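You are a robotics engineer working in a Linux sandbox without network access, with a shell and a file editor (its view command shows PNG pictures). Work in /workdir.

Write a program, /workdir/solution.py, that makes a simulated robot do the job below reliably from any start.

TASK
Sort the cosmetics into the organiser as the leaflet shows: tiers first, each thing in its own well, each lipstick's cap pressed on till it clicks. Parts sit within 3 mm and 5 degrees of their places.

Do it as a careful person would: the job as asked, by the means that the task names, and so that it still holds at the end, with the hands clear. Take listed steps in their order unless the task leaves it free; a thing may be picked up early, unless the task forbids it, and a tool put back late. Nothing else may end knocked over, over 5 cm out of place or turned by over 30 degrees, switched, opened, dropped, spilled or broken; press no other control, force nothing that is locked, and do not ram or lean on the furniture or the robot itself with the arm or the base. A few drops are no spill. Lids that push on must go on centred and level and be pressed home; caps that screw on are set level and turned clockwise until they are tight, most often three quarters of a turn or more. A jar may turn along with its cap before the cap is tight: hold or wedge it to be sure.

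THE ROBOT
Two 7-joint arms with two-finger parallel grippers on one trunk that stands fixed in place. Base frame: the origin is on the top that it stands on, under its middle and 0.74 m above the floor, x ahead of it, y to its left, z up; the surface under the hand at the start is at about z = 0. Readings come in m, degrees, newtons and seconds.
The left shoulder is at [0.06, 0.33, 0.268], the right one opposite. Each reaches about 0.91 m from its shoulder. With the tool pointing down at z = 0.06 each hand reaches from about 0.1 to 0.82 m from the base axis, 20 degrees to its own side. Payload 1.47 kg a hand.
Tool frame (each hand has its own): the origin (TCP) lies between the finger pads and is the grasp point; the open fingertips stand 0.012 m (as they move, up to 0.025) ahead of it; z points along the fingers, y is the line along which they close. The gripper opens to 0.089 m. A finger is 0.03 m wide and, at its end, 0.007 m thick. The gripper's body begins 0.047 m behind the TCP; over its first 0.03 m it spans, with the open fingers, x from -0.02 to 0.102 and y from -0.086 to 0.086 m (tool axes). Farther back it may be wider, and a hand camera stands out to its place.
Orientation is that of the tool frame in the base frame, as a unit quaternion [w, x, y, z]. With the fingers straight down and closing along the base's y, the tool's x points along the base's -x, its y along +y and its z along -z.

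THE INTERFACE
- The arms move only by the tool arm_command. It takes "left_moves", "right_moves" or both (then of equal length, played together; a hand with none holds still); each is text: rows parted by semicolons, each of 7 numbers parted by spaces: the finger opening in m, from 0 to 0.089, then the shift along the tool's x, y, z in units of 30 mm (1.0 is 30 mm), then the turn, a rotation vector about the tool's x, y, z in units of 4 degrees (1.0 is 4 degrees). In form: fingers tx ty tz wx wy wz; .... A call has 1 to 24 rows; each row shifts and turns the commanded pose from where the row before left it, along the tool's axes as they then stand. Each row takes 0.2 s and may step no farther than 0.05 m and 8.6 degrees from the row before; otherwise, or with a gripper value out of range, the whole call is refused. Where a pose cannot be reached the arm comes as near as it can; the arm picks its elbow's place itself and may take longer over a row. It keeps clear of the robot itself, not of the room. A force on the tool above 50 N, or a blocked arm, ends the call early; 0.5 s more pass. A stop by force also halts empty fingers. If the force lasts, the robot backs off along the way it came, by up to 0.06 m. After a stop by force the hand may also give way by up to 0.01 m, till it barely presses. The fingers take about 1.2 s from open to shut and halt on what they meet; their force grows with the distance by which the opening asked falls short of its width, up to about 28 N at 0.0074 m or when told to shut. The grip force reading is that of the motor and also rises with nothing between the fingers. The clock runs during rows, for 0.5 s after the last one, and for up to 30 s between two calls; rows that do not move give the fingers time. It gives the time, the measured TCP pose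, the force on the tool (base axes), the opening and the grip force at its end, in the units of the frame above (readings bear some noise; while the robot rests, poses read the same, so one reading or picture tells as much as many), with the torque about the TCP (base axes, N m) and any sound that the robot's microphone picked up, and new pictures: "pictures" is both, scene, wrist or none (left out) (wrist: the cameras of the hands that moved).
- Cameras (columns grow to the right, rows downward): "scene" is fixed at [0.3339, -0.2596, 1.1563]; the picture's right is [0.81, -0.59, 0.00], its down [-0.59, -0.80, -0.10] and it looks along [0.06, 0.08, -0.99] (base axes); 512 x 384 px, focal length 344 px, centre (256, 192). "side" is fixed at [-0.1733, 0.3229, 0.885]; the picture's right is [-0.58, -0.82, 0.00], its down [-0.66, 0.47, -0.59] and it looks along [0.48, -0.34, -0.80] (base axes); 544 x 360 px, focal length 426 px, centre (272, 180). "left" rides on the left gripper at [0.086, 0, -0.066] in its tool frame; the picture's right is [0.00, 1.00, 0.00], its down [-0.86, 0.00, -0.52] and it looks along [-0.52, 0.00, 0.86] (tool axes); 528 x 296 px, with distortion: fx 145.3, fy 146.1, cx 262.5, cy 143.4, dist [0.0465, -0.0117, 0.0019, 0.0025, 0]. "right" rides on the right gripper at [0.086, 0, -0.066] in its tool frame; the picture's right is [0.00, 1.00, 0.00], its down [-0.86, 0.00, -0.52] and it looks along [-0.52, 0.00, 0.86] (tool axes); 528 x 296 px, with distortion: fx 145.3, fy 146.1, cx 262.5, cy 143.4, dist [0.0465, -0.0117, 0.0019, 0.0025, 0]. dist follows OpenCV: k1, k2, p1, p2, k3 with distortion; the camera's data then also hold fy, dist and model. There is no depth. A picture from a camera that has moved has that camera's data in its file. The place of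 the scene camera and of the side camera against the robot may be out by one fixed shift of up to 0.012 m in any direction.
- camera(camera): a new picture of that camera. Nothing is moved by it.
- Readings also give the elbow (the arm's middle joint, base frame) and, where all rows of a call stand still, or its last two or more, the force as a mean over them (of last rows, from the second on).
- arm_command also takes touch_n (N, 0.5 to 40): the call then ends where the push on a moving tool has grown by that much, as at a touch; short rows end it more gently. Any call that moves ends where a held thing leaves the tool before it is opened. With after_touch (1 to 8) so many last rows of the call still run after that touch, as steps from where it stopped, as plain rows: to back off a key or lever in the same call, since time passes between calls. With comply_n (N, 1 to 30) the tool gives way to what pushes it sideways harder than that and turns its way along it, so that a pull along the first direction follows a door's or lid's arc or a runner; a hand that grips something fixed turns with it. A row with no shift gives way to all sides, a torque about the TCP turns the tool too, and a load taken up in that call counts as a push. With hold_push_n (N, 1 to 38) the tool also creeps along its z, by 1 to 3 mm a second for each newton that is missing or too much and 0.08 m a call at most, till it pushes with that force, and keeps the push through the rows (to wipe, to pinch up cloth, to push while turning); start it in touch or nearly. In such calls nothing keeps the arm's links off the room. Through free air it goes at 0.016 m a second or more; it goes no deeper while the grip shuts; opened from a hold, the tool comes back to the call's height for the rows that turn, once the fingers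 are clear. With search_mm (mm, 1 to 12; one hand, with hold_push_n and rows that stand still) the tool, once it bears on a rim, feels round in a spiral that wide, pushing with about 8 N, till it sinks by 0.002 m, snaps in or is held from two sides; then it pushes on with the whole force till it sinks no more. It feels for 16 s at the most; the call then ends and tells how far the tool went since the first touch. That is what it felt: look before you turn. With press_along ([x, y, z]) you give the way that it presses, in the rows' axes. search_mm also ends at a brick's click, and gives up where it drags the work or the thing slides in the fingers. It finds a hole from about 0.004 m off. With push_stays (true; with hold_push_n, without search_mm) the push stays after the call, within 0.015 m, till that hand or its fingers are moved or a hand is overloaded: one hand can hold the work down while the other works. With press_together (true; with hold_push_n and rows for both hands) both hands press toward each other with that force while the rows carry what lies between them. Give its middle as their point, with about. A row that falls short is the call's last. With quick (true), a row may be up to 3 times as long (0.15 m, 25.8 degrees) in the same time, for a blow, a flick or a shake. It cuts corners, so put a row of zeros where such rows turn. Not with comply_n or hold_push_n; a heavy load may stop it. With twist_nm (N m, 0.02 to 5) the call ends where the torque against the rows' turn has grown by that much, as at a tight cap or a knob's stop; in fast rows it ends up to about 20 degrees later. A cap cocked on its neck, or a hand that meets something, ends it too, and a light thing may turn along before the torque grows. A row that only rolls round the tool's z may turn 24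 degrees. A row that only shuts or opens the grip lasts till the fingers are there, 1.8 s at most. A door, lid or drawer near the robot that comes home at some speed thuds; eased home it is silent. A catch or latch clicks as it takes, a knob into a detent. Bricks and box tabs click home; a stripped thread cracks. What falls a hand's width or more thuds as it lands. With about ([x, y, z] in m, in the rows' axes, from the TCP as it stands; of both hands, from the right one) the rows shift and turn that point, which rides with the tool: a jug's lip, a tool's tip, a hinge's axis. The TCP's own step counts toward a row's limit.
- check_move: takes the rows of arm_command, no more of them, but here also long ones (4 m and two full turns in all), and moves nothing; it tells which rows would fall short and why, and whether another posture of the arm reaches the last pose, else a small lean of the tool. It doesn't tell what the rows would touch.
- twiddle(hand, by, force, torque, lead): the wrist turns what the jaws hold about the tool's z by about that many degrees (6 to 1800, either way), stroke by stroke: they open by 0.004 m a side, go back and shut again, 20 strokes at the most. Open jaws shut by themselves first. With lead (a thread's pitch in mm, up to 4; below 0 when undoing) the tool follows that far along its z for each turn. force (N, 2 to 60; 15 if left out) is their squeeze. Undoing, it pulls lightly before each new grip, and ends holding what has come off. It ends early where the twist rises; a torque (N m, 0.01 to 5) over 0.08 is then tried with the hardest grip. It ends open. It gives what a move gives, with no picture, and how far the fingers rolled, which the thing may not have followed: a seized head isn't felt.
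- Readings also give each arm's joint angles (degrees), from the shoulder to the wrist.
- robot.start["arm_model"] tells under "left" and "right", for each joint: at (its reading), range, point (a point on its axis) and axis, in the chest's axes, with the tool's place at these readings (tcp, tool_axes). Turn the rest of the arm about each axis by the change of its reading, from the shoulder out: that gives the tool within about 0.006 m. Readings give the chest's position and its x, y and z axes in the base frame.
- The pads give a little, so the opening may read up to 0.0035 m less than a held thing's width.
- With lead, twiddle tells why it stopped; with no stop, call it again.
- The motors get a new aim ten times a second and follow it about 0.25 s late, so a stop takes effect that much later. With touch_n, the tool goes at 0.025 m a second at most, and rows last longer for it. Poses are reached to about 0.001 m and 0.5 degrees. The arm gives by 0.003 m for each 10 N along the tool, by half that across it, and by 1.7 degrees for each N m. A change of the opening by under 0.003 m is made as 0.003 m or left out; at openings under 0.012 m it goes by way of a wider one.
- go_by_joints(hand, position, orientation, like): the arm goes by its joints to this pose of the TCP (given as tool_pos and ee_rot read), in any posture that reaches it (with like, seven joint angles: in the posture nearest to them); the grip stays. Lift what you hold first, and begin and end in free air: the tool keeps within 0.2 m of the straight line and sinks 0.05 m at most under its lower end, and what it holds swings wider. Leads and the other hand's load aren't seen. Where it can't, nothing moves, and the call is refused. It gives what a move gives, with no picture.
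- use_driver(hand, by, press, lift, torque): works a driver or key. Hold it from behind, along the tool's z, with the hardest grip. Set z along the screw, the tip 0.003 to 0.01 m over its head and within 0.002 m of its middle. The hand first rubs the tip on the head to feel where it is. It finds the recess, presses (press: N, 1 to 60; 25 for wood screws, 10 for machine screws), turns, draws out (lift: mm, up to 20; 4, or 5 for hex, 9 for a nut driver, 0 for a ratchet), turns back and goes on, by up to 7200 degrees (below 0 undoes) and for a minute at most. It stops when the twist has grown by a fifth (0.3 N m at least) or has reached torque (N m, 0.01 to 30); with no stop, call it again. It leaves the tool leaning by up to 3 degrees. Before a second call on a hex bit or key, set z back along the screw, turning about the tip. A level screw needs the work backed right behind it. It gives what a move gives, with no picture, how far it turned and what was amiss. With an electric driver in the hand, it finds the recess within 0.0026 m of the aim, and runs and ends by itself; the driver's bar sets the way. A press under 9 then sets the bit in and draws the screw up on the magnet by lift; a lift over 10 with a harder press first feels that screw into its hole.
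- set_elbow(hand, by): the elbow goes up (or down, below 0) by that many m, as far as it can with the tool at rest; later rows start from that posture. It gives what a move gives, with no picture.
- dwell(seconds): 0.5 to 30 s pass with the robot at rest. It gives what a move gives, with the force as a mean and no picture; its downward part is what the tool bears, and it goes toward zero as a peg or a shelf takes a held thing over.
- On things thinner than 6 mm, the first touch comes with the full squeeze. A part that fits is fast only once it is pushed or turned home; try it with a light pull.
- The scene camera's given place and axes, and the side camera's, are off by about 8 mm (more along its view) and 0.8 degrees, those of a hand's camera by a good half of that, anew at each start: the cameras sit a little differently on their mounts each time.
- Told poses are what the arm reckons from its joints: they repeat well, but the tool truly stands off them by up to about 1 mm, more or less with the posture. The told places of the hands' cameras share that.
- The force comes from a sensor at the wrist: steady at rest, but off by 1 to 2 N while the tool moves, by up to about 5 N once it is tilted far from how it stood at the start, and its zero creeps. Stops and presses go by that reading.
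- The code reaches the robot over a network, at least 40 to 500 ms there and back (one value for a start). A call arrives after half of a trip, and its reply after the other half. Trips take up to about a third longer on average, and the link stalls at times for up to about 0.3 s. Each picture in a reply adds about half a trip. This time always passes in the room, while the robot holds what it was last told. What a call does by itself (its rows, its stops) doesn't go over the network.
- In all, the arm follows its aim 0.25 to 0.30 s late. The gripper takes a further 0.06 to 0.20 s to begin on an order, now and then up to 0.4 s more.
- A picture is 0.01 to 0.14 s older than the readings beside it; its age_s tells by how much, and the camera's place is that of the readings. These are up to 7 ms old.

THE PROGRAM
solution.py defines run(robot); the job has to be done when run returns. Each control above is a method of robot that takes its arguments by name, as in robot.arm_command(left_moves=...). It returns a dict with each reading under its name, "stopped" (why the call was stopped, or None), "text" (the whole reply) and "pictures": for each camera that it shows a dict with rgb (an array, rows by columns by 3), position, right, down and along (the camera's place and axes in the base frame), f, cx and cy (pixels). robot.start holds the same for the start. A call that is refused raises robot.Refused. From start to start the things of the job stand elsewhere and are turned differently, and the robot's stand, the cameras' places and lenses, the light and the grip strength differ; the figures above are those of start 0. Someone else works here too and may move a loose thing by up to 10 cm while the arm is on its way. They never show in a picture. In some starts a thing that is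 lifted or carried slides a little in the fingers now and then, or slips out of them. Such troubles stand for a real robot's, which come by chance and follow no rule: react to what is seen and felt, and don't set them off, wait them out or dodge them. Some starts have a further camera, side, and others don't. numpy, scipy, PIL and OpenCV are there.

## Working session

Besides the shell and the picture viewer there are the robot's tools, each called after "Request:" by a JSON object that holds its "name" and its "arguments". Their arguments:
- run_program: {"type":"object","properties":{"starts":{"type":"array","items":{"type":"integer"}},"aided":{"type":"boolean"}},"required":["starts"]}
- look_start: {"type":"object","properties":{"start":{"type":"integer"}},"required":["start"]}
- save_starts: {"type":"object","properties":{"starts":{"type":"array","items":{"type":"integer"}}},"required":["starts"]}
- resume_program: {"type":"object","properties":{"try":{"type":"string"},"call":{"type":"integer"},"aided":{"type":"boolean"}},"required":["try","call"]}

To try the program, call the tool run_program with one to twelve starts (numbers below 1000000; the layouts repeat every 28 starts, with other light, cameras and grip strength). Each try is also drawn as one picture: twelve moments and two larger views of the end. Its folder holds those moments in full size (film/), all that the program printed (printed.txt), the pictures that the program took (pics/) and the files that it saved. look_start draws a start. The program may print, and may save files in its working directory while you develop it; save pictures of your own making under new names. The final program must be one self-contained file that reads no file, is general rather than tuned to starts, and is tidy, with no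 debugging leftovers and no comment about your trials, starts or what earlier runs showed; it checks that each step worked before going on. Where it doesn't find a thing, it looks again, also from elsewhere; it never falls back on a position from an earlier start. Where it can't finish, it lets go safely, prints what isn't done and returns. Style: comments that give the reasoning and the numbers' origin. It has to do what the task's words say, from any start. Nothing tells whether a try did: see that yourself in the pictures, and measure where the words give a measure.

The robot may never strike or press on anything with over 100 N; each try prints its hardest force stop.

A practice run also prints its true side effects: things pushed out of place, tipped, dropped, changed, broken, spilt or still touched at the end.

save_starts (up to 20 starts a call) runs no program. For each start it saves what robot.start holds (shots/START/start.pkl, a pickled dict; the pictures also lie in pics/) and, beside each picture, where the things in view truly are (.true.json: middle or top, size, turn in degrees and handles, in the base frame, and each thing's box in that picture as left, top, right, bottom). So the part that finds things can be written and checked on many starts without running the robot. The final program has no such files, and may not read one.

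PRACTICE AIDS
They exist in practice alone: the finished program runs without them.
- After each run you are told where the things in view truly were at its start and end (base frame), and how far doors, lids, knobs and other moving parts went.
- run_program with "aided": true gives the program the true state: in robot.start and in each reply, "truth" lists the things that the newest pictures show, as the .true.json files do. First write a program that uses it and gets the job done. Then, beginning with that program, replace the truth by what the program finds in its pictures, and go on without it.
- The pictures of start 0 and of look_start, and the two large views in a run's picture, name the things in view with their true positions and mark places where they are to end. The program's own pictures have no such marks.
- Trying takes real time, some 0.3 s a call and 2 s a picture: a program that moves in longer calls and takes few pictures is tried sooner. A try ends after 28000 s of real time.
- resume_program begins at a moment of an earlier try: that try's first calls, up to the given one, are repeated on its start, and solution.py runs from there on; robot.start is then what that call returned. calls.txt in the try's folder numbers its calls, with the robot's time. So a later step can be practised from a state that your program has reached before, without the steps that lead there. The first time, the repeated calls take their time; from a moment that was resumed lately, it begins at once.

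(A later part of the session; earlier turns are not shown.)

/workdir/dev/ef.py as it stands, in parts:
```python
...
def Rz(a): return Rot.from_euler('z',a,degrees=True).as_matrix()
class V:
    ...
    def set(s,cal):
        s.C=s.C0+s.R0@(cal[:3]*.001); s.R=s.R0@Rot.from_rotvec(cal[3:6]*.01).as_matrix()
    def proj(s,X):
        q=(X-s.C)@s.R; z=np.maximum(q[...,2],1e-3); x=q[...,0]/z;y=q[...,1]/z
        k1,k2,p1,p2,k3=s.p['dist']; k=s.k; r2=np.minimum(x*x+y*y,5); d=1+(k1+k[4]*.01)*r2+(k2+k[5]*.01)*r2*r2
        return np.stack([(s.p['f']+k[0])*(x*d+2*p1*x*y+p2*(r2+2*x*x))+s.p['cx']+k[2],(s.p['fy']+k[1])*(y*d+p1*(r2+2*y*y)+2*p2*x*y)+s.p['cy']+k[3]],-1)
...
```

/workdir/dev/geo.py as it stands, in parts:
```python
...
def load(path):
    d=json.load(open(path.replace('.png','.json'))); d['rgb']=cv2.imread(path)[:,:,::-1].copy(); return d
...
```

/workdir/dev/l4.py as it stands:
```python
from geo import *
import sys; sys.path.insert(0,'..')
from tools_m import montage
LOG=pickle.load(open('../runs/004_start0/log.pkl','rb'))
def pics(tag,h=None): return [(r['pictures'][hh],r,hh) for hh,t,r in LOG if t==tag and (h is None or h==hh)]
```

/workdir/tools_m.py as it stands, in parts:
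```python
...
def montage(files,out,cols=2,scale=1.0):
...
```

View /workdir/tmp/a.png

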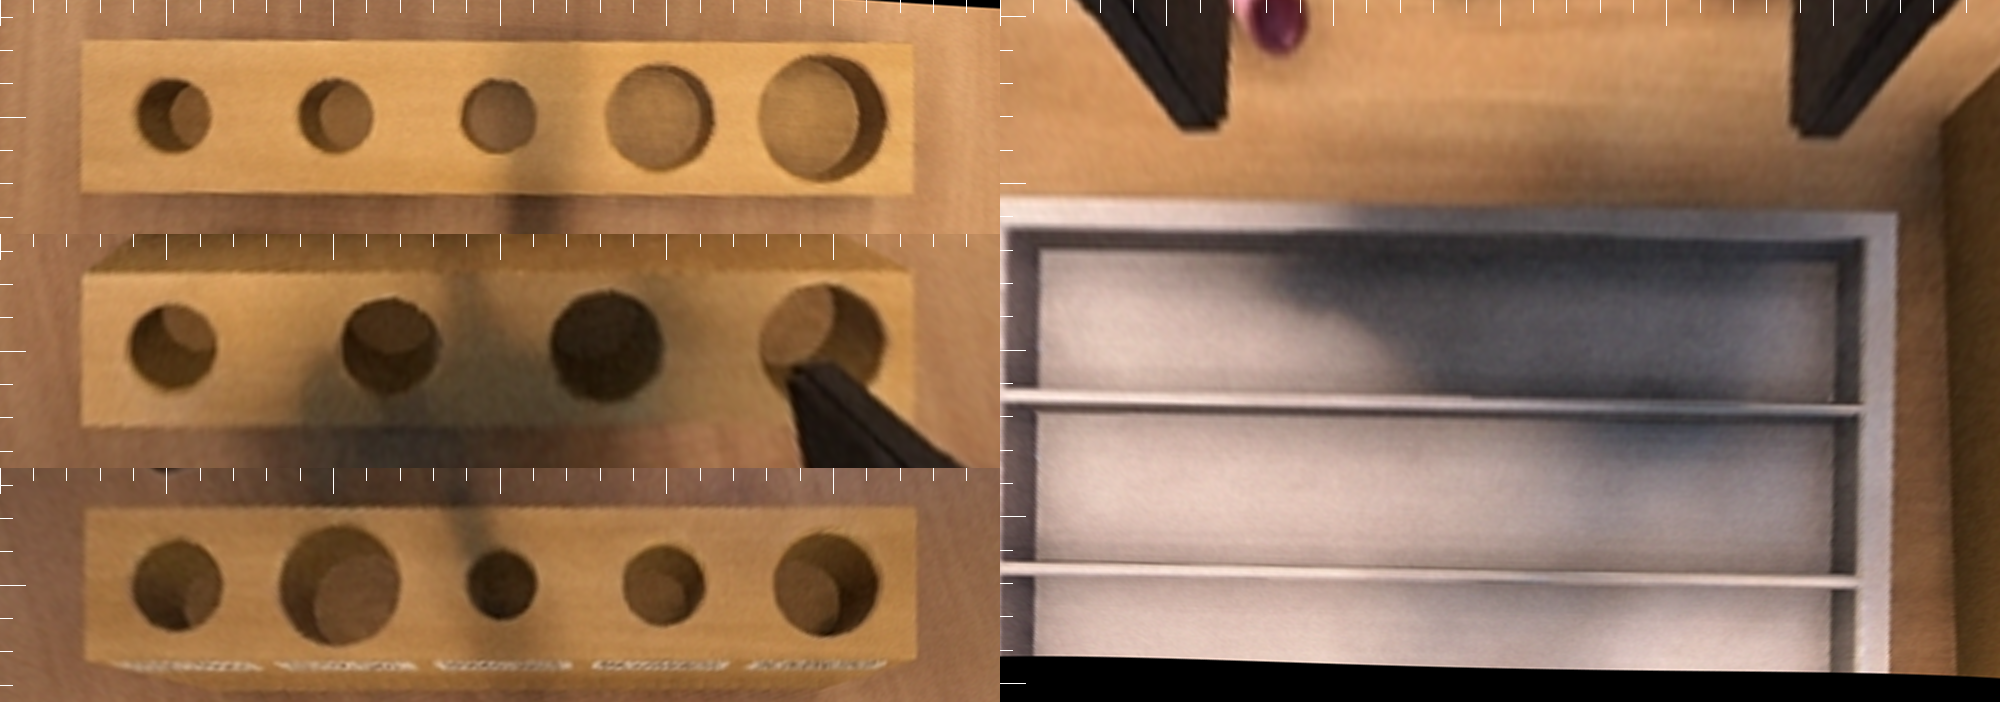

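```bash
cd /workdir/dev; cat >> ef.py <<'E'
GM=np.zeros((296,528),np.uint8); GM[252:]=1
cv2.fillPoly(GM,[np.array([[190,160],[210,162],[212,215],[180,260],[40,296],[100,225],[150,195]]),np.array([[338,160],[314,162],[312,215],[345,260],[485,296],[430,225],[378,195]])],1)
def measure(v,X,T,L,mask=None,thr=2.0):
    uv=v.proj(X); t=v.proj(X+T*1e-4)-uv; t/=np.linalg.norm(t,axis=1)[:,None]+1e-12; n=np.c_[t[:,1],-t[:,0]]
    s=np.arange(-L-1,L+1.01,0.5)
    P=uv[:,None,None]+s[None,:,None,None]*n[:,None,None]+np.array([-1,0,1])[None,None,:,None]*t[:,None,None]
    P=P.reshape(len(X),-1,2).astype(np.float32)
    I=cv2.remap(v.img,P[...,0],P[...,1],cv2.INTER_CUBIC).reshape(len(X),len(s),3,3).mean(2)
    g=np.linalg.norm(I[:,2:]-I[:,:-2],axis=2); s=s[1:-1]
    pk=(g[:,1:-1]>=g[:,2:])&(g[:,1:-1]>g[:,:-2])
    sc=pk*np.sqrt(g[:,1:-1])*np.exp(-.5*(s[1:-1]/(0.6*L))**2); k=sc.argmax(1)+1; i=np.arange(len(X))
    a,b,c=g[i,k-1],g[i,k],g[i,k+1]; off=s[k]+0.5*0.5*(a-c)/np.minimum(a-2*b+c,-1e-6)
    ok=(sc.max(1)>0)&(b>thr)&(uv[:,0]>4)&(uv[:,0]<523)&(uv[:,1]>4)&(uv[:,1]<291)&(((X-v.C)@v.R[:,2])>0.02)
    M=GM if mask is None else mask
    ok&=M[np.clip(uv[:,1],0,295).astype(int),np.clip(uv[:,0],0,527).astype(int)]==0
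    return uv+off[:,None]*n,n,np.minimum(b/10,1)*ok
def seg(a,b,n):
    a,b=np.array(a,float),np.array(b,float);t=(np.arange(n)+1)/(n+1);return a+t[:,None]*(b-a),np.tile((b-a)/np.linalg.norm(b-a),(n,1))
def circ(c,r,n):
    a=np.arange(n)*2*np.pi/n;return np.array(c)+r*np.c_[np.cos(a),np.sin(a),0*a],np.c_[-np.sin(a),np.cos(a),0*a]
def rect(w,h,z,n,m): return [seg((-w,-h,z),(w,-h,z),n),seg((w,-h,z),(w,h,z),m),seg((w,h,z),(-w,h,z),n),seg((-w,h,z),(-w,-h,z),m)]
def cat(L): return np.vstack([a for a,b in L]),np.vstack([b for a,b in L])
def draw(v,X,W=None,sc=3,box=None):
    im=cv2.resize(v.p['rgb'][:,:,::-1],None,fx=sc,fy=sc,interpolation=cv2.INTER_CUBIC)
    uv=(v.proj(X)+.5)*sc-.5
    for k,u in enumerate(uv):
        if abs(u).max()<5000: cv2.circle(im,(int(u[0]*16),int(u[1]*16)),14,(0,255,0) if W is None or W[k]>0 else (0,0,255),-1,cv2.LINE_AA,4)
    if box is not None: im=im[box[1]*sc:box[3]*sc,box[0]*sc:box[2]*sc]
    return im
E
cat > f1.py <<'E'
from ef import *
Vs=[V(p) for p,_,_ in pics('cal')+pics('base')[:1]+pics('lab')[:2]]
nv=len(Vs)
x0=dict(cal=[0.6,5.7,0.4,-.17,0,.23],k=[0]*6,low=[333,-354,3,25],mid=[351,-451,-12,40],high=[425,-587,163,55],
 lw=[-97.5,-48.75,0,48.75,97.5],ld=[22.4,22.4,22.4,32.5,38.5],mw=[-97.5,-32.5,32.5,97.5],md=[26,29.5,33.5,37.5],hw=[-97.5,-48.75,0,48.75,97.5],hd=[27,36.5,21,25,31.5],sz=[125,23],
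 base=[328,-180,-90.3],bd=[135,83,126,74,18],dv=[23.5,26.5,12],e=[0]*(6*nv))
def model(P):
    out=[]
    for nm,w,d in (('low','lw','ld'),('mid','mw','md'),('high','hw','hd')):
        x,y,a,z=P[nm];X,T=cat(rect(*P['sz'],z,30,6)+[circ((u,0,z),dd/2,20) for u,dd in zip(P[w],P[d])]);R=Rz(a)
        out.append((X@R.T+[x,y,0],T@R.T))
    x,y,a=P['base'];b=P['bd'];dv=P['dv']
    X,T=cat(rect(b[0],b[1],b[4],30,20)+rect(b[2],b[3],b[4],30,20)+[seg((-110,s*u,dv[2]),(110,s*u,dv[2]),20) for s in(-1,1) for u in dv[:2]]);R=Rz(a)
    out.append((X@R.T+[x,y,0],T@R.T))
    X,T=cat(out);return X*.001,T
def fit(P,free,Ls):
    P={k:np.array(v,float) for k,v in P.items()}
    def un(y):
        Q=dict(P);i=0
        for k in free: Q[k]=y[i:i+len(P[k])];i+=len(P[k])
        for j,v in enumerate(Vs):
            v.set(Q['cal']);v.k=Q['k'];e=Q['e'][6*j:6*j+6];v.C=v.C+e[:3]*.001;v.R=Rot.from_rotvec(e[3:]*.002).as_matrix()@v.R
        return Q
    y=np.concatenate([P[k] for k in free])
    for L in Ls:
        X,T=model(un(y));M=[measure(v,X,T,L) for v in Vs]
        for v,m in zip(Vs,M): m[2][np.linalg.norm(X-v.C,axis=1)>0.3]=0
        def f(y):
            Q=un(y);X,T=model(Q)
            return np.concatenate([(((v.proj(X)-u)*n).sum(1)*w)[w>0] for v,(u,n,w) in zip(Vs,M)]+[Q['e']*.25])
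        r=least_squares(f,y,loss='cauchy',f_scale=max(.25,L/8),max_nfev=6);y=r.x
    Q=un(y);print('med',np.median(abs(r.fun)),len(r.fun))
    for k in free: print(k,Q[k] if k!='e' else Q[k].reshape(-1,6).std(0))
    return Q
P=fit(x0,['low','mid','high','base'],[6,4])
fr=['cal','low','mid','high','base','ld','md','hd','bd','dv','sz']
P=fit(P,fr,[4,3,2,2])
pickle.dump(P,open('P1.pkl','wb'))
Q=fit(P,fr+['k','lw','mw','hw'],[2])
Q=fit(P,fr+['e'],[2,1.5]);print(Q['e'].reshape(-1,6))
X,T=model(Q);montage([draw(Vs[i],X,sc=2,box=(20,0,510,220)) for i in (0,4,18,19)],'../tmp/a.png',2,1)
E
time python3 f1.py
```

```text
med 0.34097455062045545 7073
low [ 332.343 -354.291    2.744   24.606]
mid [ 350.509 -450.405  -11.926   39.597]
high [ 424.805 -586.998  163.046   54.556]
base [ 328.196 -179.018  -90.508]
med 0.2144177030893319 6976
cal [ 1.098  6.231 -0.149 -0.108 -0.142  0.278]
low [ 332.414 -354.249    2.674   25.367]
mid [ 350.55  -450.33   -11.976   40.396]
high [ 424.86  -586.978  162.962   55.249]
base [ 327.817 -179.978  -90.008]
ld [22.286 22.471 22.614 32.635 38.573]
md [26.359 29.433 33.558 37.756]
hd [27.204 36.459 20.361 24.354 31.227]
bd [134.233  83.134 126.234  74.692  22.056]
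dv [24.127 27.35   9.31 ]
sz [125.046  23.025]
med 0.2019566063369666 6979
cal [ 0.832  5.044  0.598 -0.036 -0.141  0.292]
low [ 332.276 -354.249    2.676   24.207]
mid [ 350.456 -450.324  -11.943   39.2  ]
high [ 425.007 -587.099  162.991   54.044]
base [ 327.817 -179.815  -90.014]
ld [22.312 22.476 22.595 32.65  38.596]
md [26.505 29.465 33.606 37.778]
hd [27.255 36.461 20.293 24.369 31.308]
bd [134.354  83.114 126.511  74.593  21.026]
dv [23.965 27.352  8.61 ]
sz [125.133  23.039]
k [ 0.4    0.507 -0.22  -0.593 -0.193  0.039]
lw [-97.631 -48.721   0.164  48.93   97.76 ]
mw [-97.673 -32.678  32.73   97.77 ]
hw [-97.583 -48.741   0.256  49.038  97.936]
med 0.18137121694651126 6944
cal [ 0.834  6.132  0.095 -0.058 -0.005  0.258]
low [ 332.5   -354.168    2.727   25.358]
mid [ 350.762 -450.175  -11.94    40.349]
high [ 425.004 -586.41   163.014   54.962]
base [ 327.953 -179.842  -90.002]
ld [22.286 22.524 22.69  32.663 38.622]
md [26.426 29.365 33.472 37.685]
hd [27.151 36.288 20.238 24.268 31.196]
bd [134.268  83.01  126.242  74.56   22.219]
dv [23.936 27.093  9.508]
sz [124.89   22.992]
e [0.373 0.552 0.34  0.994 0.795 0.428]
[[-0.178  0.064  0.411  0.641 -0.291 -0.719]
 [-0.444  0.001 -0.059 -0.43  -0.428  0.146]
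 [ 0.115  0.034  0.102 -0.408 -0.259  0.113]
 [ 0.539  1.345  0.467 -1.47   0.508 -0.111]
 [ 0.339 -0.248 -0.452 -0.282 -0.212 -0.141]
 [ 1.246 -1.551  0.042  0.835  2.356  0.292]
 [-0.132 -0.161  0.076  0.793 -1.257 -0.348]
 [ 0.115 -0.225  0.378  0.845 -0.24   0.474]
 [ 0.12   0.274  0.272 -0.565  0.148  0.538]
 [-0.093 -0.081  0.292  0.259 -0.456 -0.021]
 [-0.06  -0.457  0.075  0.79  -0.245  0.029]
 [-0.032  0.019  0.075  0.707 -0.227  0.627]
 [ 0.404  0.361 -0.388  0.206  0.28   0.726]
 [-0.143 -0.439 -0.282  2.415 -0.336  0.165]
 [ 0.146 -0.15   0.253  2.988 -0.095 -0.541]
 [-0.273  0.385 -0.617  0.079 -1.504  0.074]
 [ 0.031  0.53  -0.434  0.458 -0.586  0.338]
 [-0.227  0.851 -0.771 -0.602 -1.849 -0.096]
 [-0.537 -0.481  0.186  0.679 -0.492  0.48 ]
 [-0.251  0.102  0.108  1.345 -0.195 -0.943]
 [ 0.129  0.024 -0.085  1.419 -0.082 -0.28 ]]
real	0m11.243s
user	0m16.669s
sys	0m0.248s
```

View /workdir/tmp/a.png

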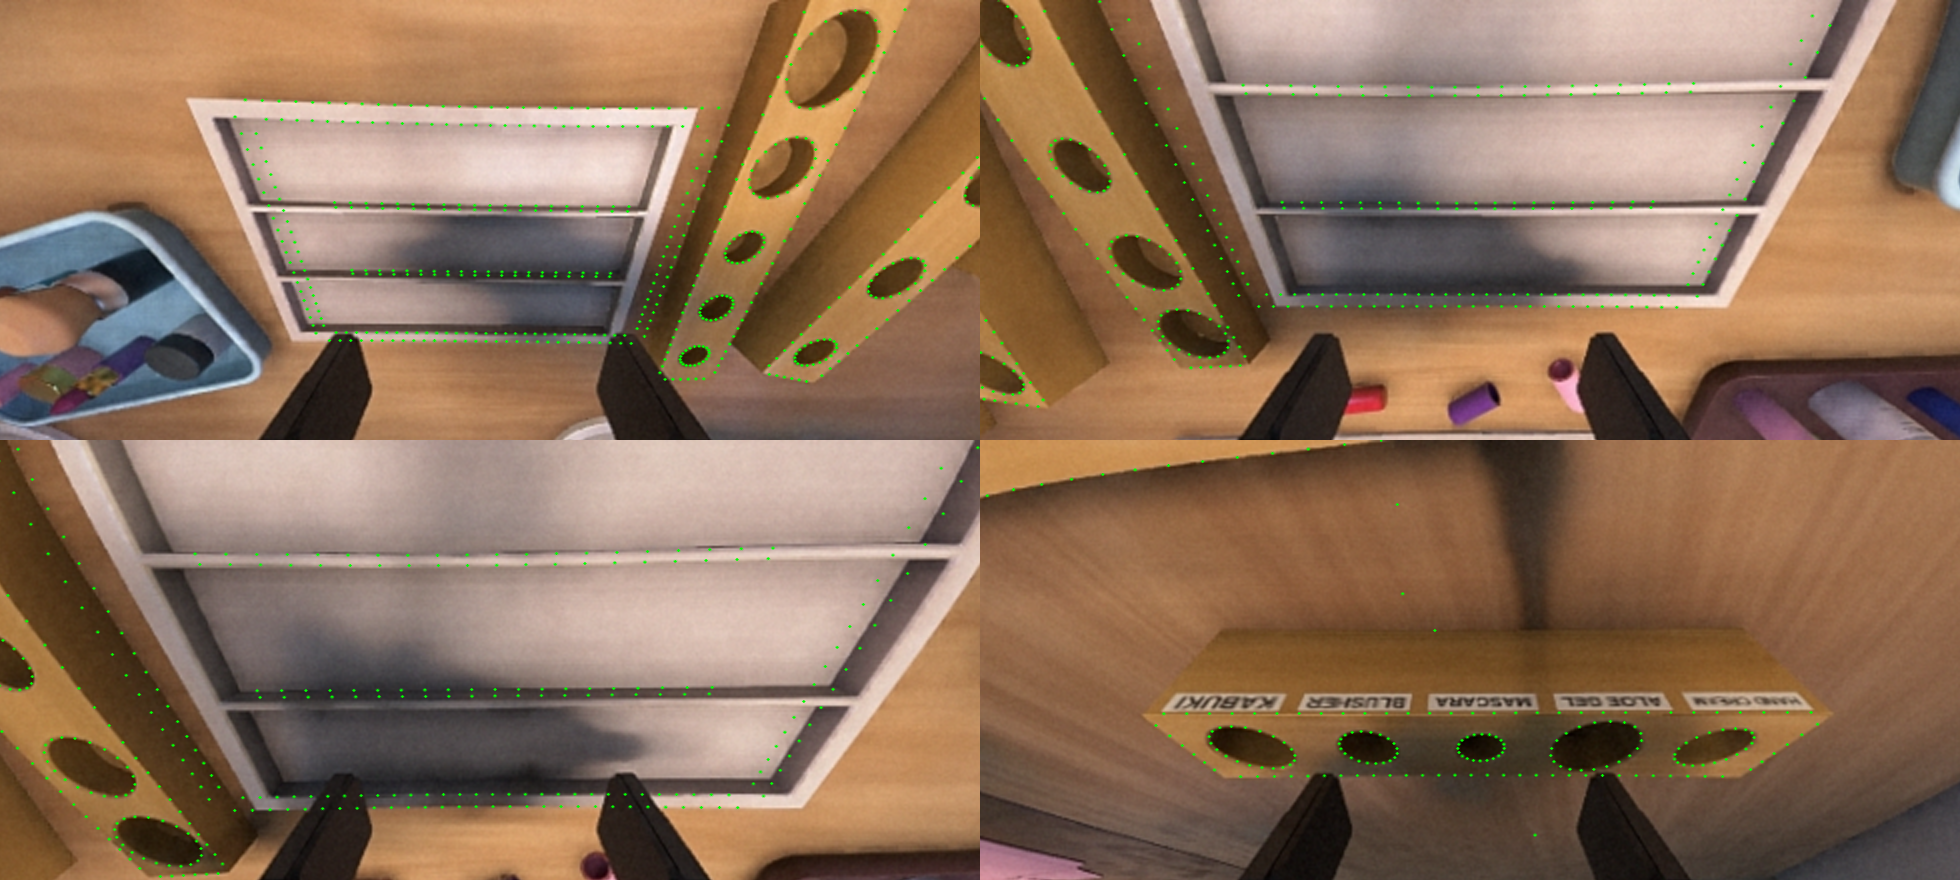

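```bash
cd /workdir/dev; sed -i 's/base=\[328,-180,-90.3\],bd=\[135,83,126,74,18\],dv=\[23.5,26.5,12\]/base=[328,-160,-90.0],bd=[134,83,126,74.5,21],dv=[23.8,26.5,12]/; s/^Q=fit(P,fr+\[.k.*$//; s/;print(Q\[.e.\].reshape(-1,6))//' f1.py
cat >> f1.py <<'E'
# inner floor line, outer foot line
Vs2=[V(p,P['cal']) for p,_,_ in pics('base')[1:]]
montage([draw(Vs[i],X,sc=2,box=(20,0,510,220)) for i in (0,18)]+[draw(v,X,sc=2,box=(20,0,510,220)) for v in Vs2],'../tmp/a.png',2,1)
montage([p['rgb'][100:,100:430,::-1] for p,_,_ in pics('fing')+pics('base')[:1]]+[p['rgb'][:196,100:430,::-1] for p,_,_ in pics('caps')[:3]],'../tmp/b.png',3,1.8)
print([r['right_gripper_width'] for _,r,_ in pics('fing')],[r['right_grasp_force'] for _,r,_ in pics('fing')])
E
time python3 f1.py | tail -26
```

```text
med 0.1976765248257733 6950
cal [ 1.079  6.287 -0.158 -0.086 -0.139  0.288]
low [ 332.417 -354.247    2.67    25.389]
mid [ 350.553 -450.331  -11.979   40.425]
high [ 424.86  -586.982  162.956   55.266]
base [ 327.864 -159.805  -90.013]
ld [22.279 22.473 22.61  32.634 38.563]
md [26.356 29.448 33.562 37.748]
hd [27.211 36.459 20.361 24.353 31.23 ]
bd [135.134  83.021 125.298  74.487  22.384]
dv [24.129 27.272  9.339]
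sz [125.044  23.028]
med 0.16486846073770645 6939
cal [ 0.866  6.229 -0.083 -0.104  0.057  0.273]
low [ 332.57  -354.053    2.752   25.622]
mid [ 350.853 -450.082  -11.93    40.49 ]
high [ 425.092 -586.298  163.025   54.939]
base [ 327.971 -159.719  -89.992]
ld [22.263 22.505 22.694 32.711 38.681]
md [26.402 29.346 33.474 37.683]
hd [27.178 36.295 20.243 24.276 31.185]
bd [134.853  82.885 125.046  74.447  22.796]
dv [23.917 27.097  9.925]
sz [124.92   22.996]
e [0.303 0.469 0.407 1.393 0.695 0.456]
[0.0699, 0.05, 0.03, 0.0147, 0.0] [0.0, 0.1, 0.0, 0.0, 23.2]
real	0m10.683s
user	0m15.698s
sys	0m0.225s
```

View /workdir/tmp/a.png

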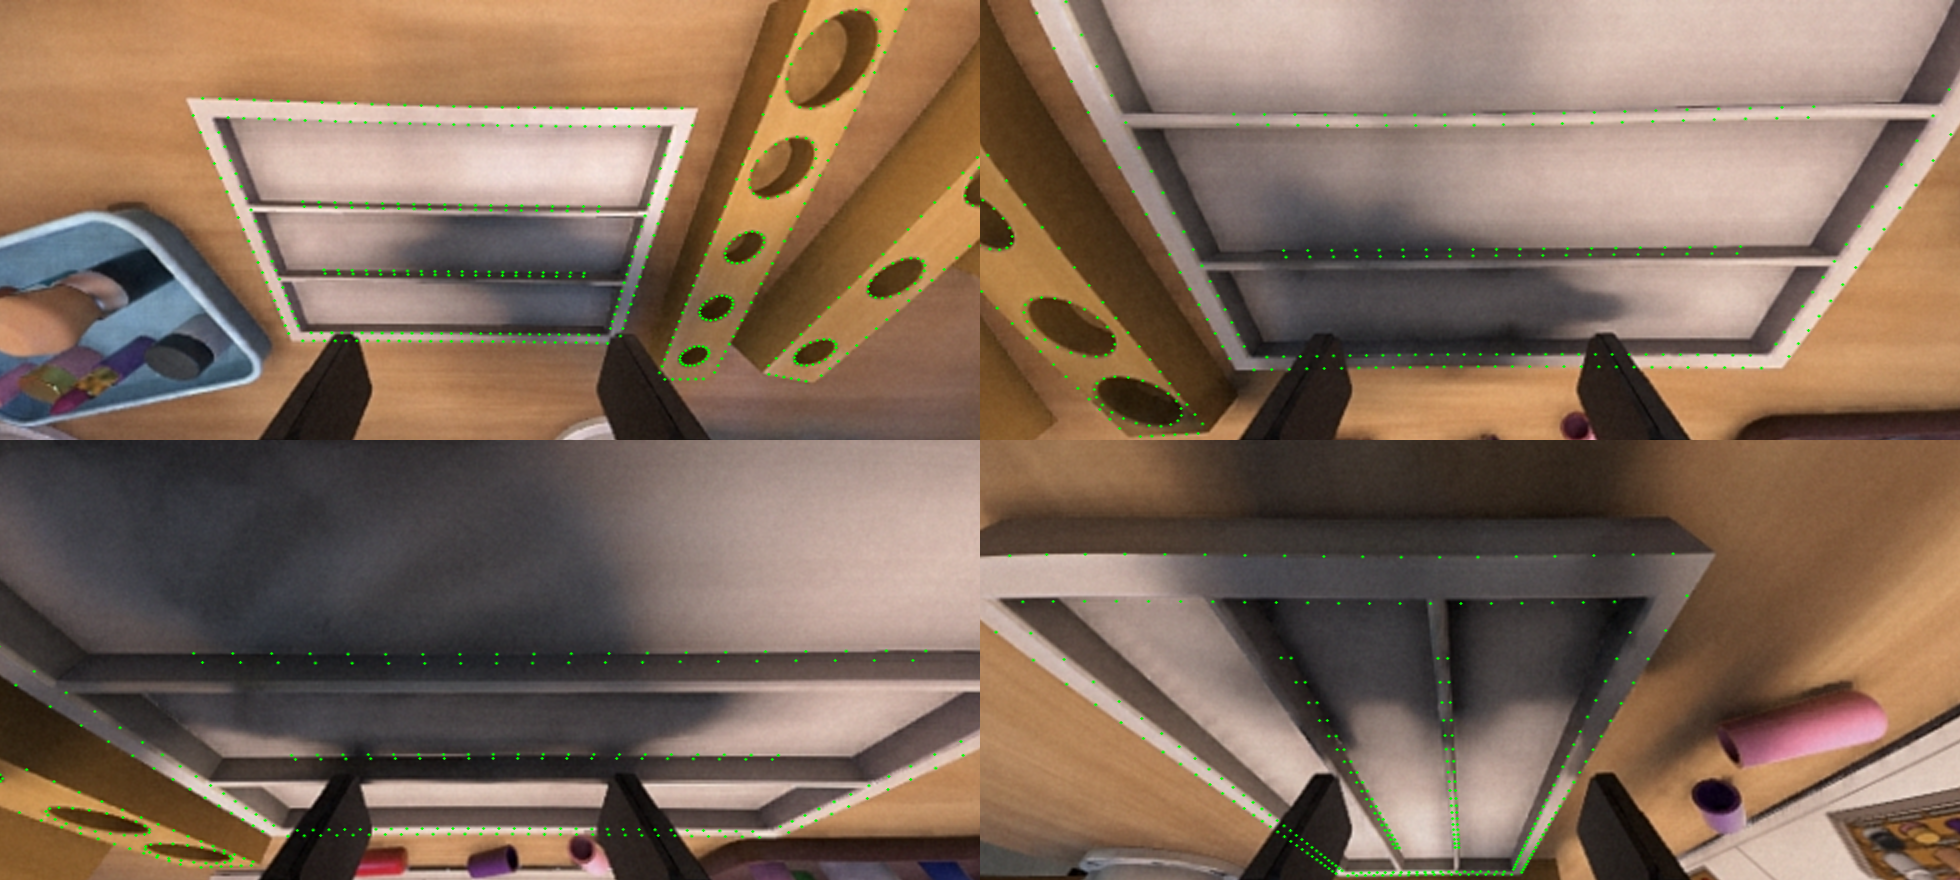

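View /workdir/tmp/b.png

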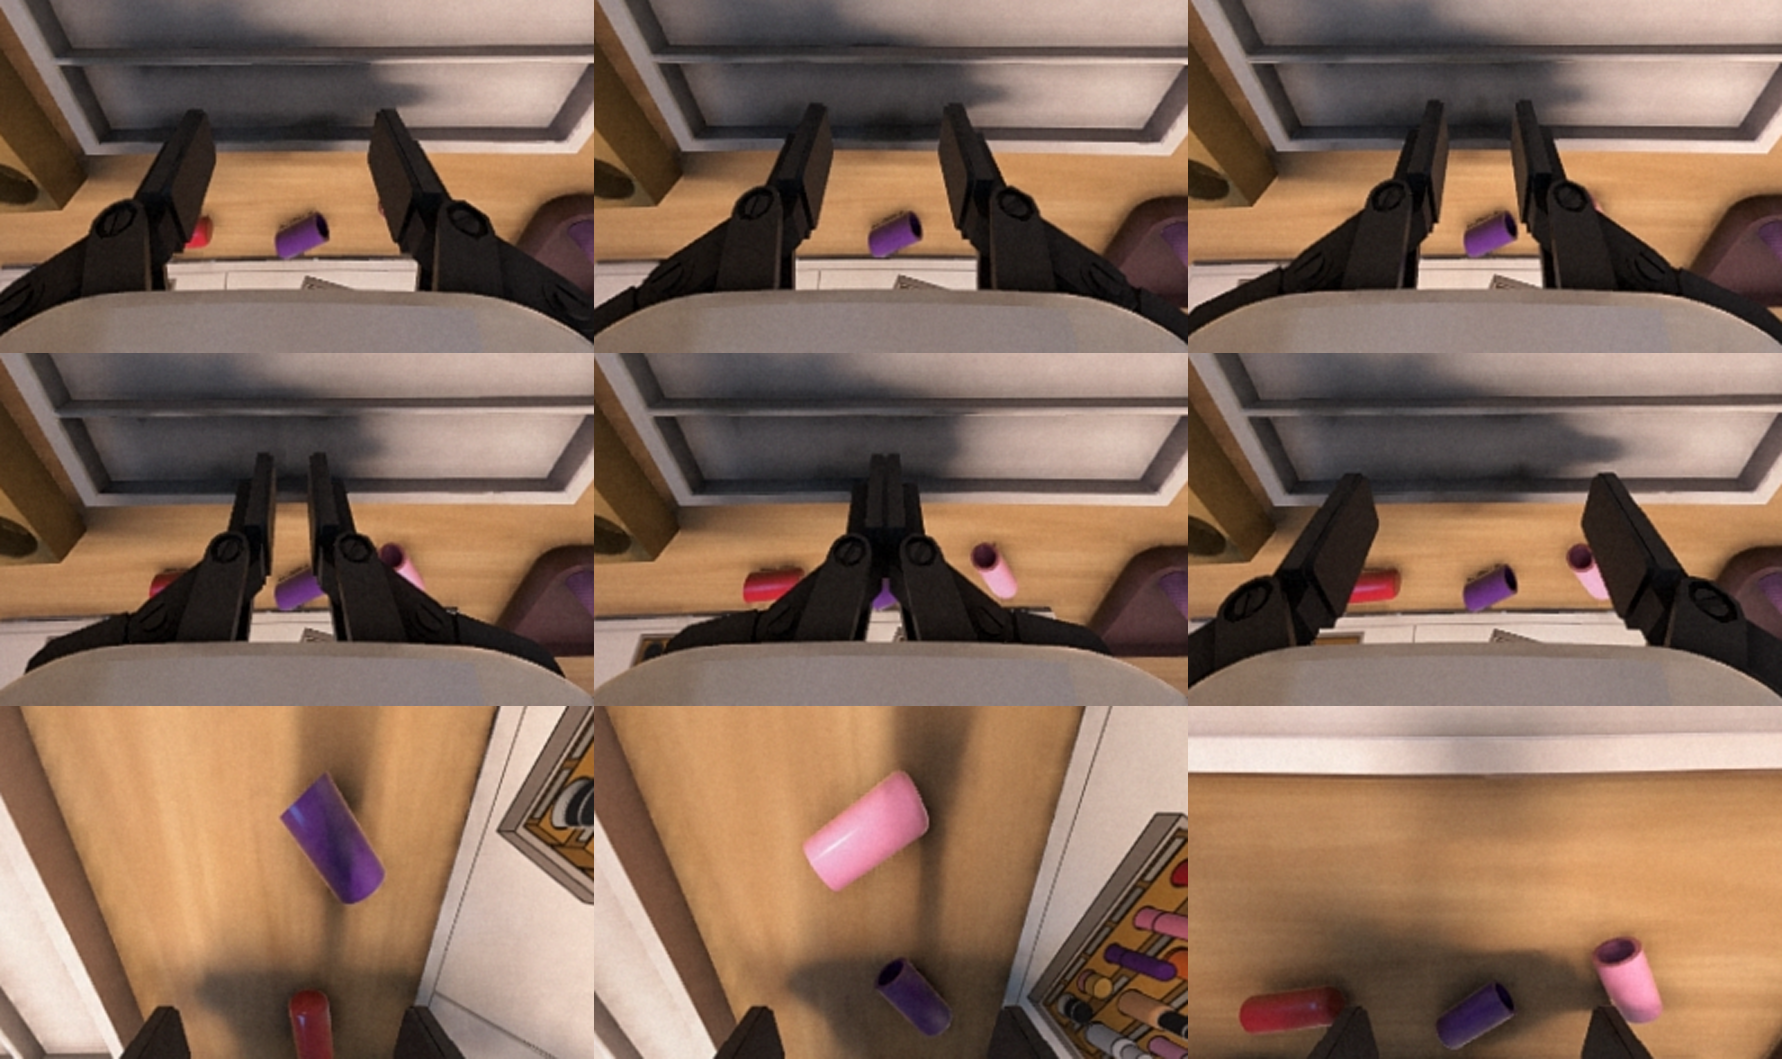

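```bash
cd /workdir/dev; sed -i 's/dv=\[23.8,26.5,12\]/dv=[23.8,26.5,22]/; s/bd=\[134,83,126,74.5,21\]/bd=[135,83,125.7,74.5,22]/' f1.py; python3 f1.py | grep -E '^(bd|dv|med|cal|base)' | tail -10
cat > ik.py <<'E'
import numpy as np,pickle
from scipy.spatial.transform import Rotation as Rot
from scipy.optimize import least_squares
class Chain:
    def __init__(s,m,chest,axes):
        A=np.array(axes,float).T
        s.at=np.array(m['at']);s.pt=np.array(m['point'])@A.T+chest;s.ax=np.array(m['axis'])@A.T;s.ax/=np.linalg.norm(s.ax,axis=1)[:,None]
        s.tcp=A@m['tcp']+chest;s.R=A@np.array(m['tool_axes']).T;s.lim=np.array(m['range'])
    def fk(s,q):
        Rs=Rot.from_rotvec(s.ax*np.radians(q-s.at)[:,None]).as_matrix();R=np.eye(3);t=np.zeros(3);P=[]
        for i in range(7):
            P.append(R@s.pt[i]+t); t=t+R@(s.pt[i]-Rs[i]@s.pt[i]);R=R@Rs[i]
        return R@s.tcp+t,R@s.R,np.array(P)
    def ik(s,p,R,q0=None):
        def f(q):
            a,b,P=s.fk(q)
            return np.r_[(a-p)*1000,Rot.from_matrix(R.T@b).as_rotvec()*300,q[2]*.004,q[4]*.002,np.maximum(abs(q[6])-150,0)*.03]
        best=[]
        az=np.degrees(np.arctan2(p[1]-s.pt[0][1],p[0]-s.pt[0][0]))*s.ax[0][2]
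        for j7 in(-120,0,120):
            r=least_squares(f,[az,-10,0,130,0,60,j7],bounds=(s.lim[:,0]+2,s.lim[:,1]-2),max_nfev=60);best.append((r.cost,r.x))
        return min(best,key=lambda x:x[0])
E
python3 - <<'E'
from ik import *
np.set_printoptions(suppress=True,precision=1,linewidth=200)
LOG=pickle.load(open('../runs/004_start0/log.pkl','rb'));S=pickle.load(open('../shots/0/start.pkl','rb'))
ch={h:Chain(S['arm_model'][h],np.array(S['chest position']),S['chest axes']) for h in('left','right')}
for h,t,r in LOG[::9]:
    p,R,P=ch[h].fk(np.array(r[h+'_joint angles']));print(h,(p-r[h+'_tool_pos'])*1000,(P[3]-r[h+'_elbow'])*1000)
DOWN=np.diag([-1.,1,-1])
for h,p in (('right',(.33,-.16,.1)),('right',(.33,-.33,.1)),('right',(.5,.2,.1)),('left',(.33,-.16,.1)),('left',(.2,.3,.05))):
    for a in (-90,0,30,90,180):
        c,q=ch[h].ik(np.array(p),Rot.from_euler('z',a,degrees=True).as_matrix()@DOWN);print(h,p,a,round(c,2),q,ch[h].fk(q)[2][3]*100)
for s in range(0,28,4):
    S=pickle.load(open(f'../shots/{s}/start.pkl','rb'));print(s,S['chest position'],S['arm_model']['left']['point'][0],S['left_tool_pos'],S['right_tool_pos'],S['left_joint angles'],S['right_joint angles'],[S['pictures']['left'][k] for k in('f','cx','cy')],S['pictures']['left']['rgb'].shape)
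E
```

```text
med 0.19375083776758975 6961
cal [ 1.081  6.148 -0.053 -0.118 -0.143  0.302]
base [ 328.002 -159.801  -90.051]
bd [135.096  82.964 125.229  74.444  22.302]
dv [23.944 26.881 21.381]
med 0.15859877279075327 6971
cal [ 0.914  6.07   0.145 -0.074 -0.024  0.311]
base [ 328.174 -159.717  -90.01 ]
bd [134.969  82.892 125.121  74.399  22.471]
dv [23.899 26.91  21.509]
right [0.2 0.  0.1] [0.2 0.4 0.2]
right [ 0.2 -0.3 -0.1] [ 0.3  0.4 -0.3]
right [ 0.1 -0.1  0.1] [-0.3 -0.4  0.6]
right [ 0.3  0.5 -0.1] [-0.3  0.4 -0.2]
right [ 0.3 -0.  -0. ] [ 0.4 -0.3 -0.6]
left [-0.1 -0.1  0.1] [-0.1 -0.4 -0.2]
left [-0.1 -0.4  0.1] [-0.4 -0.6 -0.3]
right [ 0.6 -0.2  0.1] [0.5 0.4 0.3]
right (0.33, -0.16, 0.1) -90 0.0 [ 32.2 -16.6  -0.  157.5   0.   39.1 -57.8] [  3.2 -34.8  56.4]
right (0.33, -0.16, 0.1) 0 0.0 [  32.2  -16.6   -0.   157.5    0.    39.1 -147.8] [  3.2 -34.8  56.4]
right (0.33, -0.16, 0.1) 30 0.03 [  87.5  -29.   -58.4  155.6  -34.9   46.3 -151.6] [ 10.  -45.   53.7]
right (0.33, -0.16, 0.1) 90 0.0 [ 32.2 -16.6  -0.  157.5   0.   39.1 122.2] [  3.2 -34.8  56.4]
right (0.33, -0.16, 0.1) 180 0.0 [ 32.2 -16.6  -0.  157.5   0.   39.1  32.2] [  3.2 -34.8  56.4]
right (0.33, -0.33, 0.1) -90 0.0 [ -0.  -28.1  -0.  166.5   0.   41.6 -90. ] [ -3.2 -33.   55.1]
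right (0.33, -0.33, 0.1) 0 0.02 [-44.  -39.3  49.4 164.2  38.4  50.8 151.4] [ -2.7 -19.1  51.6]
right (0.33, -0.33, 0.1) 30 0.0 [ -0.  -28.1  -0.  166.5   0.   41.6 150. ] [ -3.2 -33.   55.1]
right (0.33, -0.33, 0.1) 90 0.0 [ -0.  -28.1  -0.  166.5   0.   41.6  90. ] [ -3.2 -33.   55.1]
right (0.33, -0.33, 0.1) 180 0.0 [ -0.  -28.1  -0.  166.5   0.   41.6  -0. ] [ -3.2 -33.   55.1]
right (0.5, 0.2, 0.1) -90 0.0 [ 50.3  53.1  -0.   58.6  -0.   68.2 -39.7] [ 23.  -12.5  40.2]
right (0.5, 0.2, 0.1) 0 0.0 [  50.3   53.1   -0.    58.7   -0.    68.2 -129.7] [ 23.  -12.5  40.2]
right (0.5, 0.2, 0.1) 30 0.01 [  38.4   55.2   22.6   58.1  -19.6   70.  -151.3] [ 25.8 -14.8  39.5]
right (0.5, 0.2, 0.1) 90 0.0 [ 50.3  53.1  -0.   58.7  -0.   68.2 140.3] [ 23.  -12.5  40.2]
right (0.5, 0.2, 0.1) 180 0.0 [50.3 53.1 -0.  58.7 -0.  68.2 50.3] [ 23.  -12.5  40.2]
left (0.33, -0.16, 0.1) -90 0.0 [ 63.6  25.3  -2.7 105.2   1.5  49.5 150.1] [13.9 17.6 51. ]
left (0.33, -0.16, 0.1) 0 0.0 [  61.2   25.3   -0.   105.2   -0.    49.5 -118.9] [14.3 17.9 51. ]
left (0.33, -0.16, 0.1) 30 0.0 [ 61.2  25.3  -0.  105.2  -0.   49.5 -88.9] [14.3 17.9 51. ]
left (0.33, -0.16, 0.1) 90 0.0 [ 61.2  25.3  -0.  105.2  -0.   49.5 -28.9] [14.3 17.9 51. ]
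left (0.33, -0.16, 0.1) 180 0.0 [ 61.2  25.3  -0.  105.2  -0.   49.5  61.1] [14.3 17.9 51. ]
left (0.2, 0.3, 0.05) -90 0.15 [ 108.    39.3 -119.2  171.6 -127.1  -44.  -151.4] [ 5.2 15.8 51.1]
left (0.2, 0.3, 0.05) 0 320.84 [  62.6 -114.   -81.2  179.   -79.   116.3 -117.4] [-1.9 59.4 15.6]
left (0.2, 0.3, 0.05) 30 319.97 [  62.6 -114.   -81.2  179.   -79.   116.3  -87.4] [-1.9 59.4 15.6]
left (0.2, 0.3, 0.05) 90 0.06 [ 44.9 -13.3 -26.2 164.6 167.5 -27.9 120.3] [ 6.1 36.2 56.4]
left (0.2, 0.3, 0.05) 180 319.03 [  62.6 -114.   -81.2  179.   -79.   116.3   62.6] [-1.9 59.4 15.6]
0 [0.0001, -0.0, 0.268] [0.06, 0.33, 0.0] [0.3641, 0.1436, 0.3431] [0.3601, -0.1543, 0.3152] [61.4, -26.1, -23.2, 120.8, -10.0, 83.6, -138.5] [61.7, -28.8, -24.6, 126.9, -11.7, 79.8, -138.1] [145.3, 262.5, 143.4] (296, 528, 3)
4 [-0.0001, 0.0, 0.2681] [0.06, 0.33, 0.0] [0.4546, 0.085, 0.2457] [0.3955, -0.3591, 0.2712] [26.3, -1.5, 5.5, 115.7, 0.2, 65.9, -148.2] [-55.8, -38.0, 39.9, 134.7, 23.9, 77.4, 152.1] [145.3, 262.5, 143.4] (296, 528, 3)
8 [0.0, 0.0001, 0.2681] [0.06, 0.33, 0.0] [0.4273, 0.178, 0.2701] [0.3827, -0.0833, 0.3306] [75.0, -22.8, -45.5, 125.2, -16.9, 72.0, -142.8] [45.9, -14.3, -7.3, 114.9, -1.9, 79.3, -140.9] [145.3, 262.5, 143.4] (296, 528, 3)
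12 [-0.0001, -0.0002, 0.268] [0.06, 0.33, 0.0] [0.3823, 0.3571, 0.3392] [0.3885, -0.0484, 0.3088] [57.0, -45.3, -40.5, 124.8, -27.3, 92.3, -155.0] [36.0, -9.1, 4.3, 113.4, 0.7, 75.7, -140.1] [145.3, 262.5, 143.4] (296, 528, 3)
16 [-0.0001, 0.0, 0.2679] [0.06, 0.33, 0.0] [0.4614, 0.2041, 0.2542] [0.3674, -0.1355, 0.3442] [80.8, -20.0, -56.7, 123.0, -17.8, 69.3, -147.7] [60.1, -24.3, -21.9, 119.5, -8.8, 83.3, -139.0] [145.3, 262.5, 143.4] (296, 528, 3)
20 [0.0001, -0.0001, 0.268] [0.06, 0.33, 0.0] [0.4615, 0.4732, 0.2994] [0.4627, -0.0045, 0.2581] [-42.1, -11.1, 20.5, 116.2, 4.0, 74.1, 156.9] [29.7, 8.3, 9.9, 102.1, -1.5, 69.8, -140.0] [145.3, 262.5, 143.4] (296, 528, 3)
24 [-0.0001, -0.0002, 0.268] [0.06, 0.33, 0.0] [0.3691, 0.497, 0.3473] [0.4627, 0.005, 0.3414] [-46.0, -25.4, 13.6, 121.1, 5.8, 83.7, 145.6] [30.1, 9.4, 10.8, 87.0, -1.8, 83.7, -139.0] [145.3, 262.5, 143.4] (296, 528, 3)
```

```bash
cd /workdir; cat > dev/head1.py <<'E'
import pickle
np.set_printoptions(suppress=True,precision=2,linewidth=200)
def quat(q): return Rot.from_quat([q[1],q[2],q[3],q[0]]).as_matrix()
DOWN=np.diag([-1.,1,-1])
def Rz(a): return Rot.from_euler('z',a,degrees=True).as_matrix()
def Ry(a): return Rot.from_euler('y',a,degrees=True).as_matrix()
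def Rx(a): return Rot.from_euler('x',a,degrees=True).as_matrix()
LOG=[];TAG=['']
class A:
    def __init__(s,robot,h):
        s.r=robot;s.h=h;s.last=robot.start;s.g=0.089;s.p,s.R=s.pose()
        s.ch=Chain(robot.start['arm_model'][h],np.array([0,0,.268]),np.eye(3))
    def pose(s): return np.array(s.last[s.h+'_tool_pos']),quat(s.last[s.h+'_ee_rot'])
    def rep(s,t=''):
        q,Rq=s.pose();a,b,_=s.ch.fk(np.array(s.last[s.h+'_joint angles']));c=''
        P=s.last['pictures'].get(s.h)
        if P:
            LOG.append((s.h,TAG[0],{k:v for k,v in s.last.items() if k!='text'}))
            C=np.array([P['right'],P['down'],P['along']]).T;Rt=C@np.array([[0,1,0],[-.856,0,-.517],[-.517,0,.856]]);c=((P['position']-Rt@[.0865,0,-.0664]-s.p)*1000,np.degrees(Rot.from_matrix(Rt@s.R.T).as_rotvec()))
        print(t,s.last['clock'],s.p*1000,'e',(q-s.p)*1000,np.degrees(Rot.from_matrix(Rq@s.R.T).as_rotvec()),'cam',*c,'F',s.last[s.h+'_ft_force'],s.last[s.h+'_gripper_width'],s.last[s.h+'_grasp_force'],s.last['stopped'],s.last.get('sound',''))
    def move(s,p,R=None,pic=None,g=None,step=0.04,still=1,t='',**kw):
        p0,R0=s.p,s.R;p=np.array(p,float);R=R0 if R is None else R
        if g is not None: s.g=g
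        rv=Rot.from_matrix(R0.T@R).as_rotvec()
        n=int(max(1,np.ceil(np.linalg.norm(p-p0)/step),np.ceil(np.degrees(np.linalg.norm(rv))/8)))
        rows=[];Rc=R0
        for i in range(n):
            d=Rc.T@((p-p0)/n)/0.03; w=np.degrees(rv/n)/4
            rows.append('%.4f '%s.g+' '.join('%.5f'%v for v in [*d,*w]))
            Rc=Rc@Rot.from_rotvec(rv/n).as_matrix()
        rows+=['%.4f 0 0 0 0 0 0'%s.g]*still
        while rows:
            a={s.h+'_moves':';'.join(rows[:24])}; rows=rows[24:]
            if pic and not rows: a['pictures']='wrist'
            s.last=s.r.arm_command(**a,**kw)
            if s.last['stopped']: break
        s.p,s.R=p,R;s.rep(t)
        if s.last['stopped']: print(s.last['text'][:300]);s.p,s.R=s.pose()
        return s.last
    def joints(s,p,R):
        c,q=s.ch.ik(np.array(p),R);w=Rot.from_matrix(R).as_quat()
        s.last=s.r.go_by_joints(hand=s.h,position=list(map(float,p)),orientation=[float(v) for v in(w[3],*w[:3])],like=[float(v) for v in q])
        s.p,s.R=np.array(p,float),R;s.rep('J');print('   ',q,s.last[s.h+'_joint angles'])
E
cat dev/ik.py dev/head1.py - > solution.py <<'E'
def run(robot):
    L=A(robot,'left');R=A(robot,'right')
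    L.joints([0.3,0.5,0.3],Rz(90)@DOWN);print(L.last['text'][:200])
    P=np.array([0.35,-0.16,0.1])
    R.joints(P,Rz(-90)@DOWN)
    for i in range(3): R.move(P,pic=1,t='still')
    for d in ([0,0,.05],[0,0,.05],[0,0,.05],[.03,0,0],[0,.03,0],[-.03,0,0]):
        R.move(P+d,t='away');R.move(P,pic=1,t='back')
    for i in range(1,7): R.move(P+[0.0003*i,0,0],pic=1,t='x')
    for i in range(1,7): R.move(P+[0.0018,0.0003*i,0],pic=1,t='y')
    for i in range(1,4): R.move(P+[0.0018,0.0018,-0.005*i],pic=1,t='z',step=.002)
    for i in range(3):
        R.move(P+[0,0,.01],t='away');R.move(P,pic=1,t='slow',step=.002,still=4)
    R.joints([0.45,0.1,0.2],DOWN);R.move([0.45,0.1,0.2],pic=1);R.move([0.45,0.1,0.15],pic=1)
    R.joints(P,DOWN);R.move(P,pic=1);R.move(P-[0,0,.03],pic=1)
    R.move([0.33,-0.16,0.04],g=0,still=6)
    R.move([0.33,-0.16,0.02],touch_n=3,step=0.002,t='touch');print(R.last['text'])
    R.move(R.p+[0,0,.01],pic=1)
    R.move([0.33,-0.16,0.1],Rz(-40)@DOWN)
    R.move([0.2,-0.16,0.1])
    R.move([0.2,-0.16,0.035])
    R.move([0.2,-0.16,0.015],touch_n=3,step=0.001,t='touch')
    R.move(R.p,still=3,t='rest')
    R.move(R.p+[0,0,.01],pic=1)
    pickle.dump(LOG,open('log.pkl','wb'))
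E
```

```text
(no output)
```

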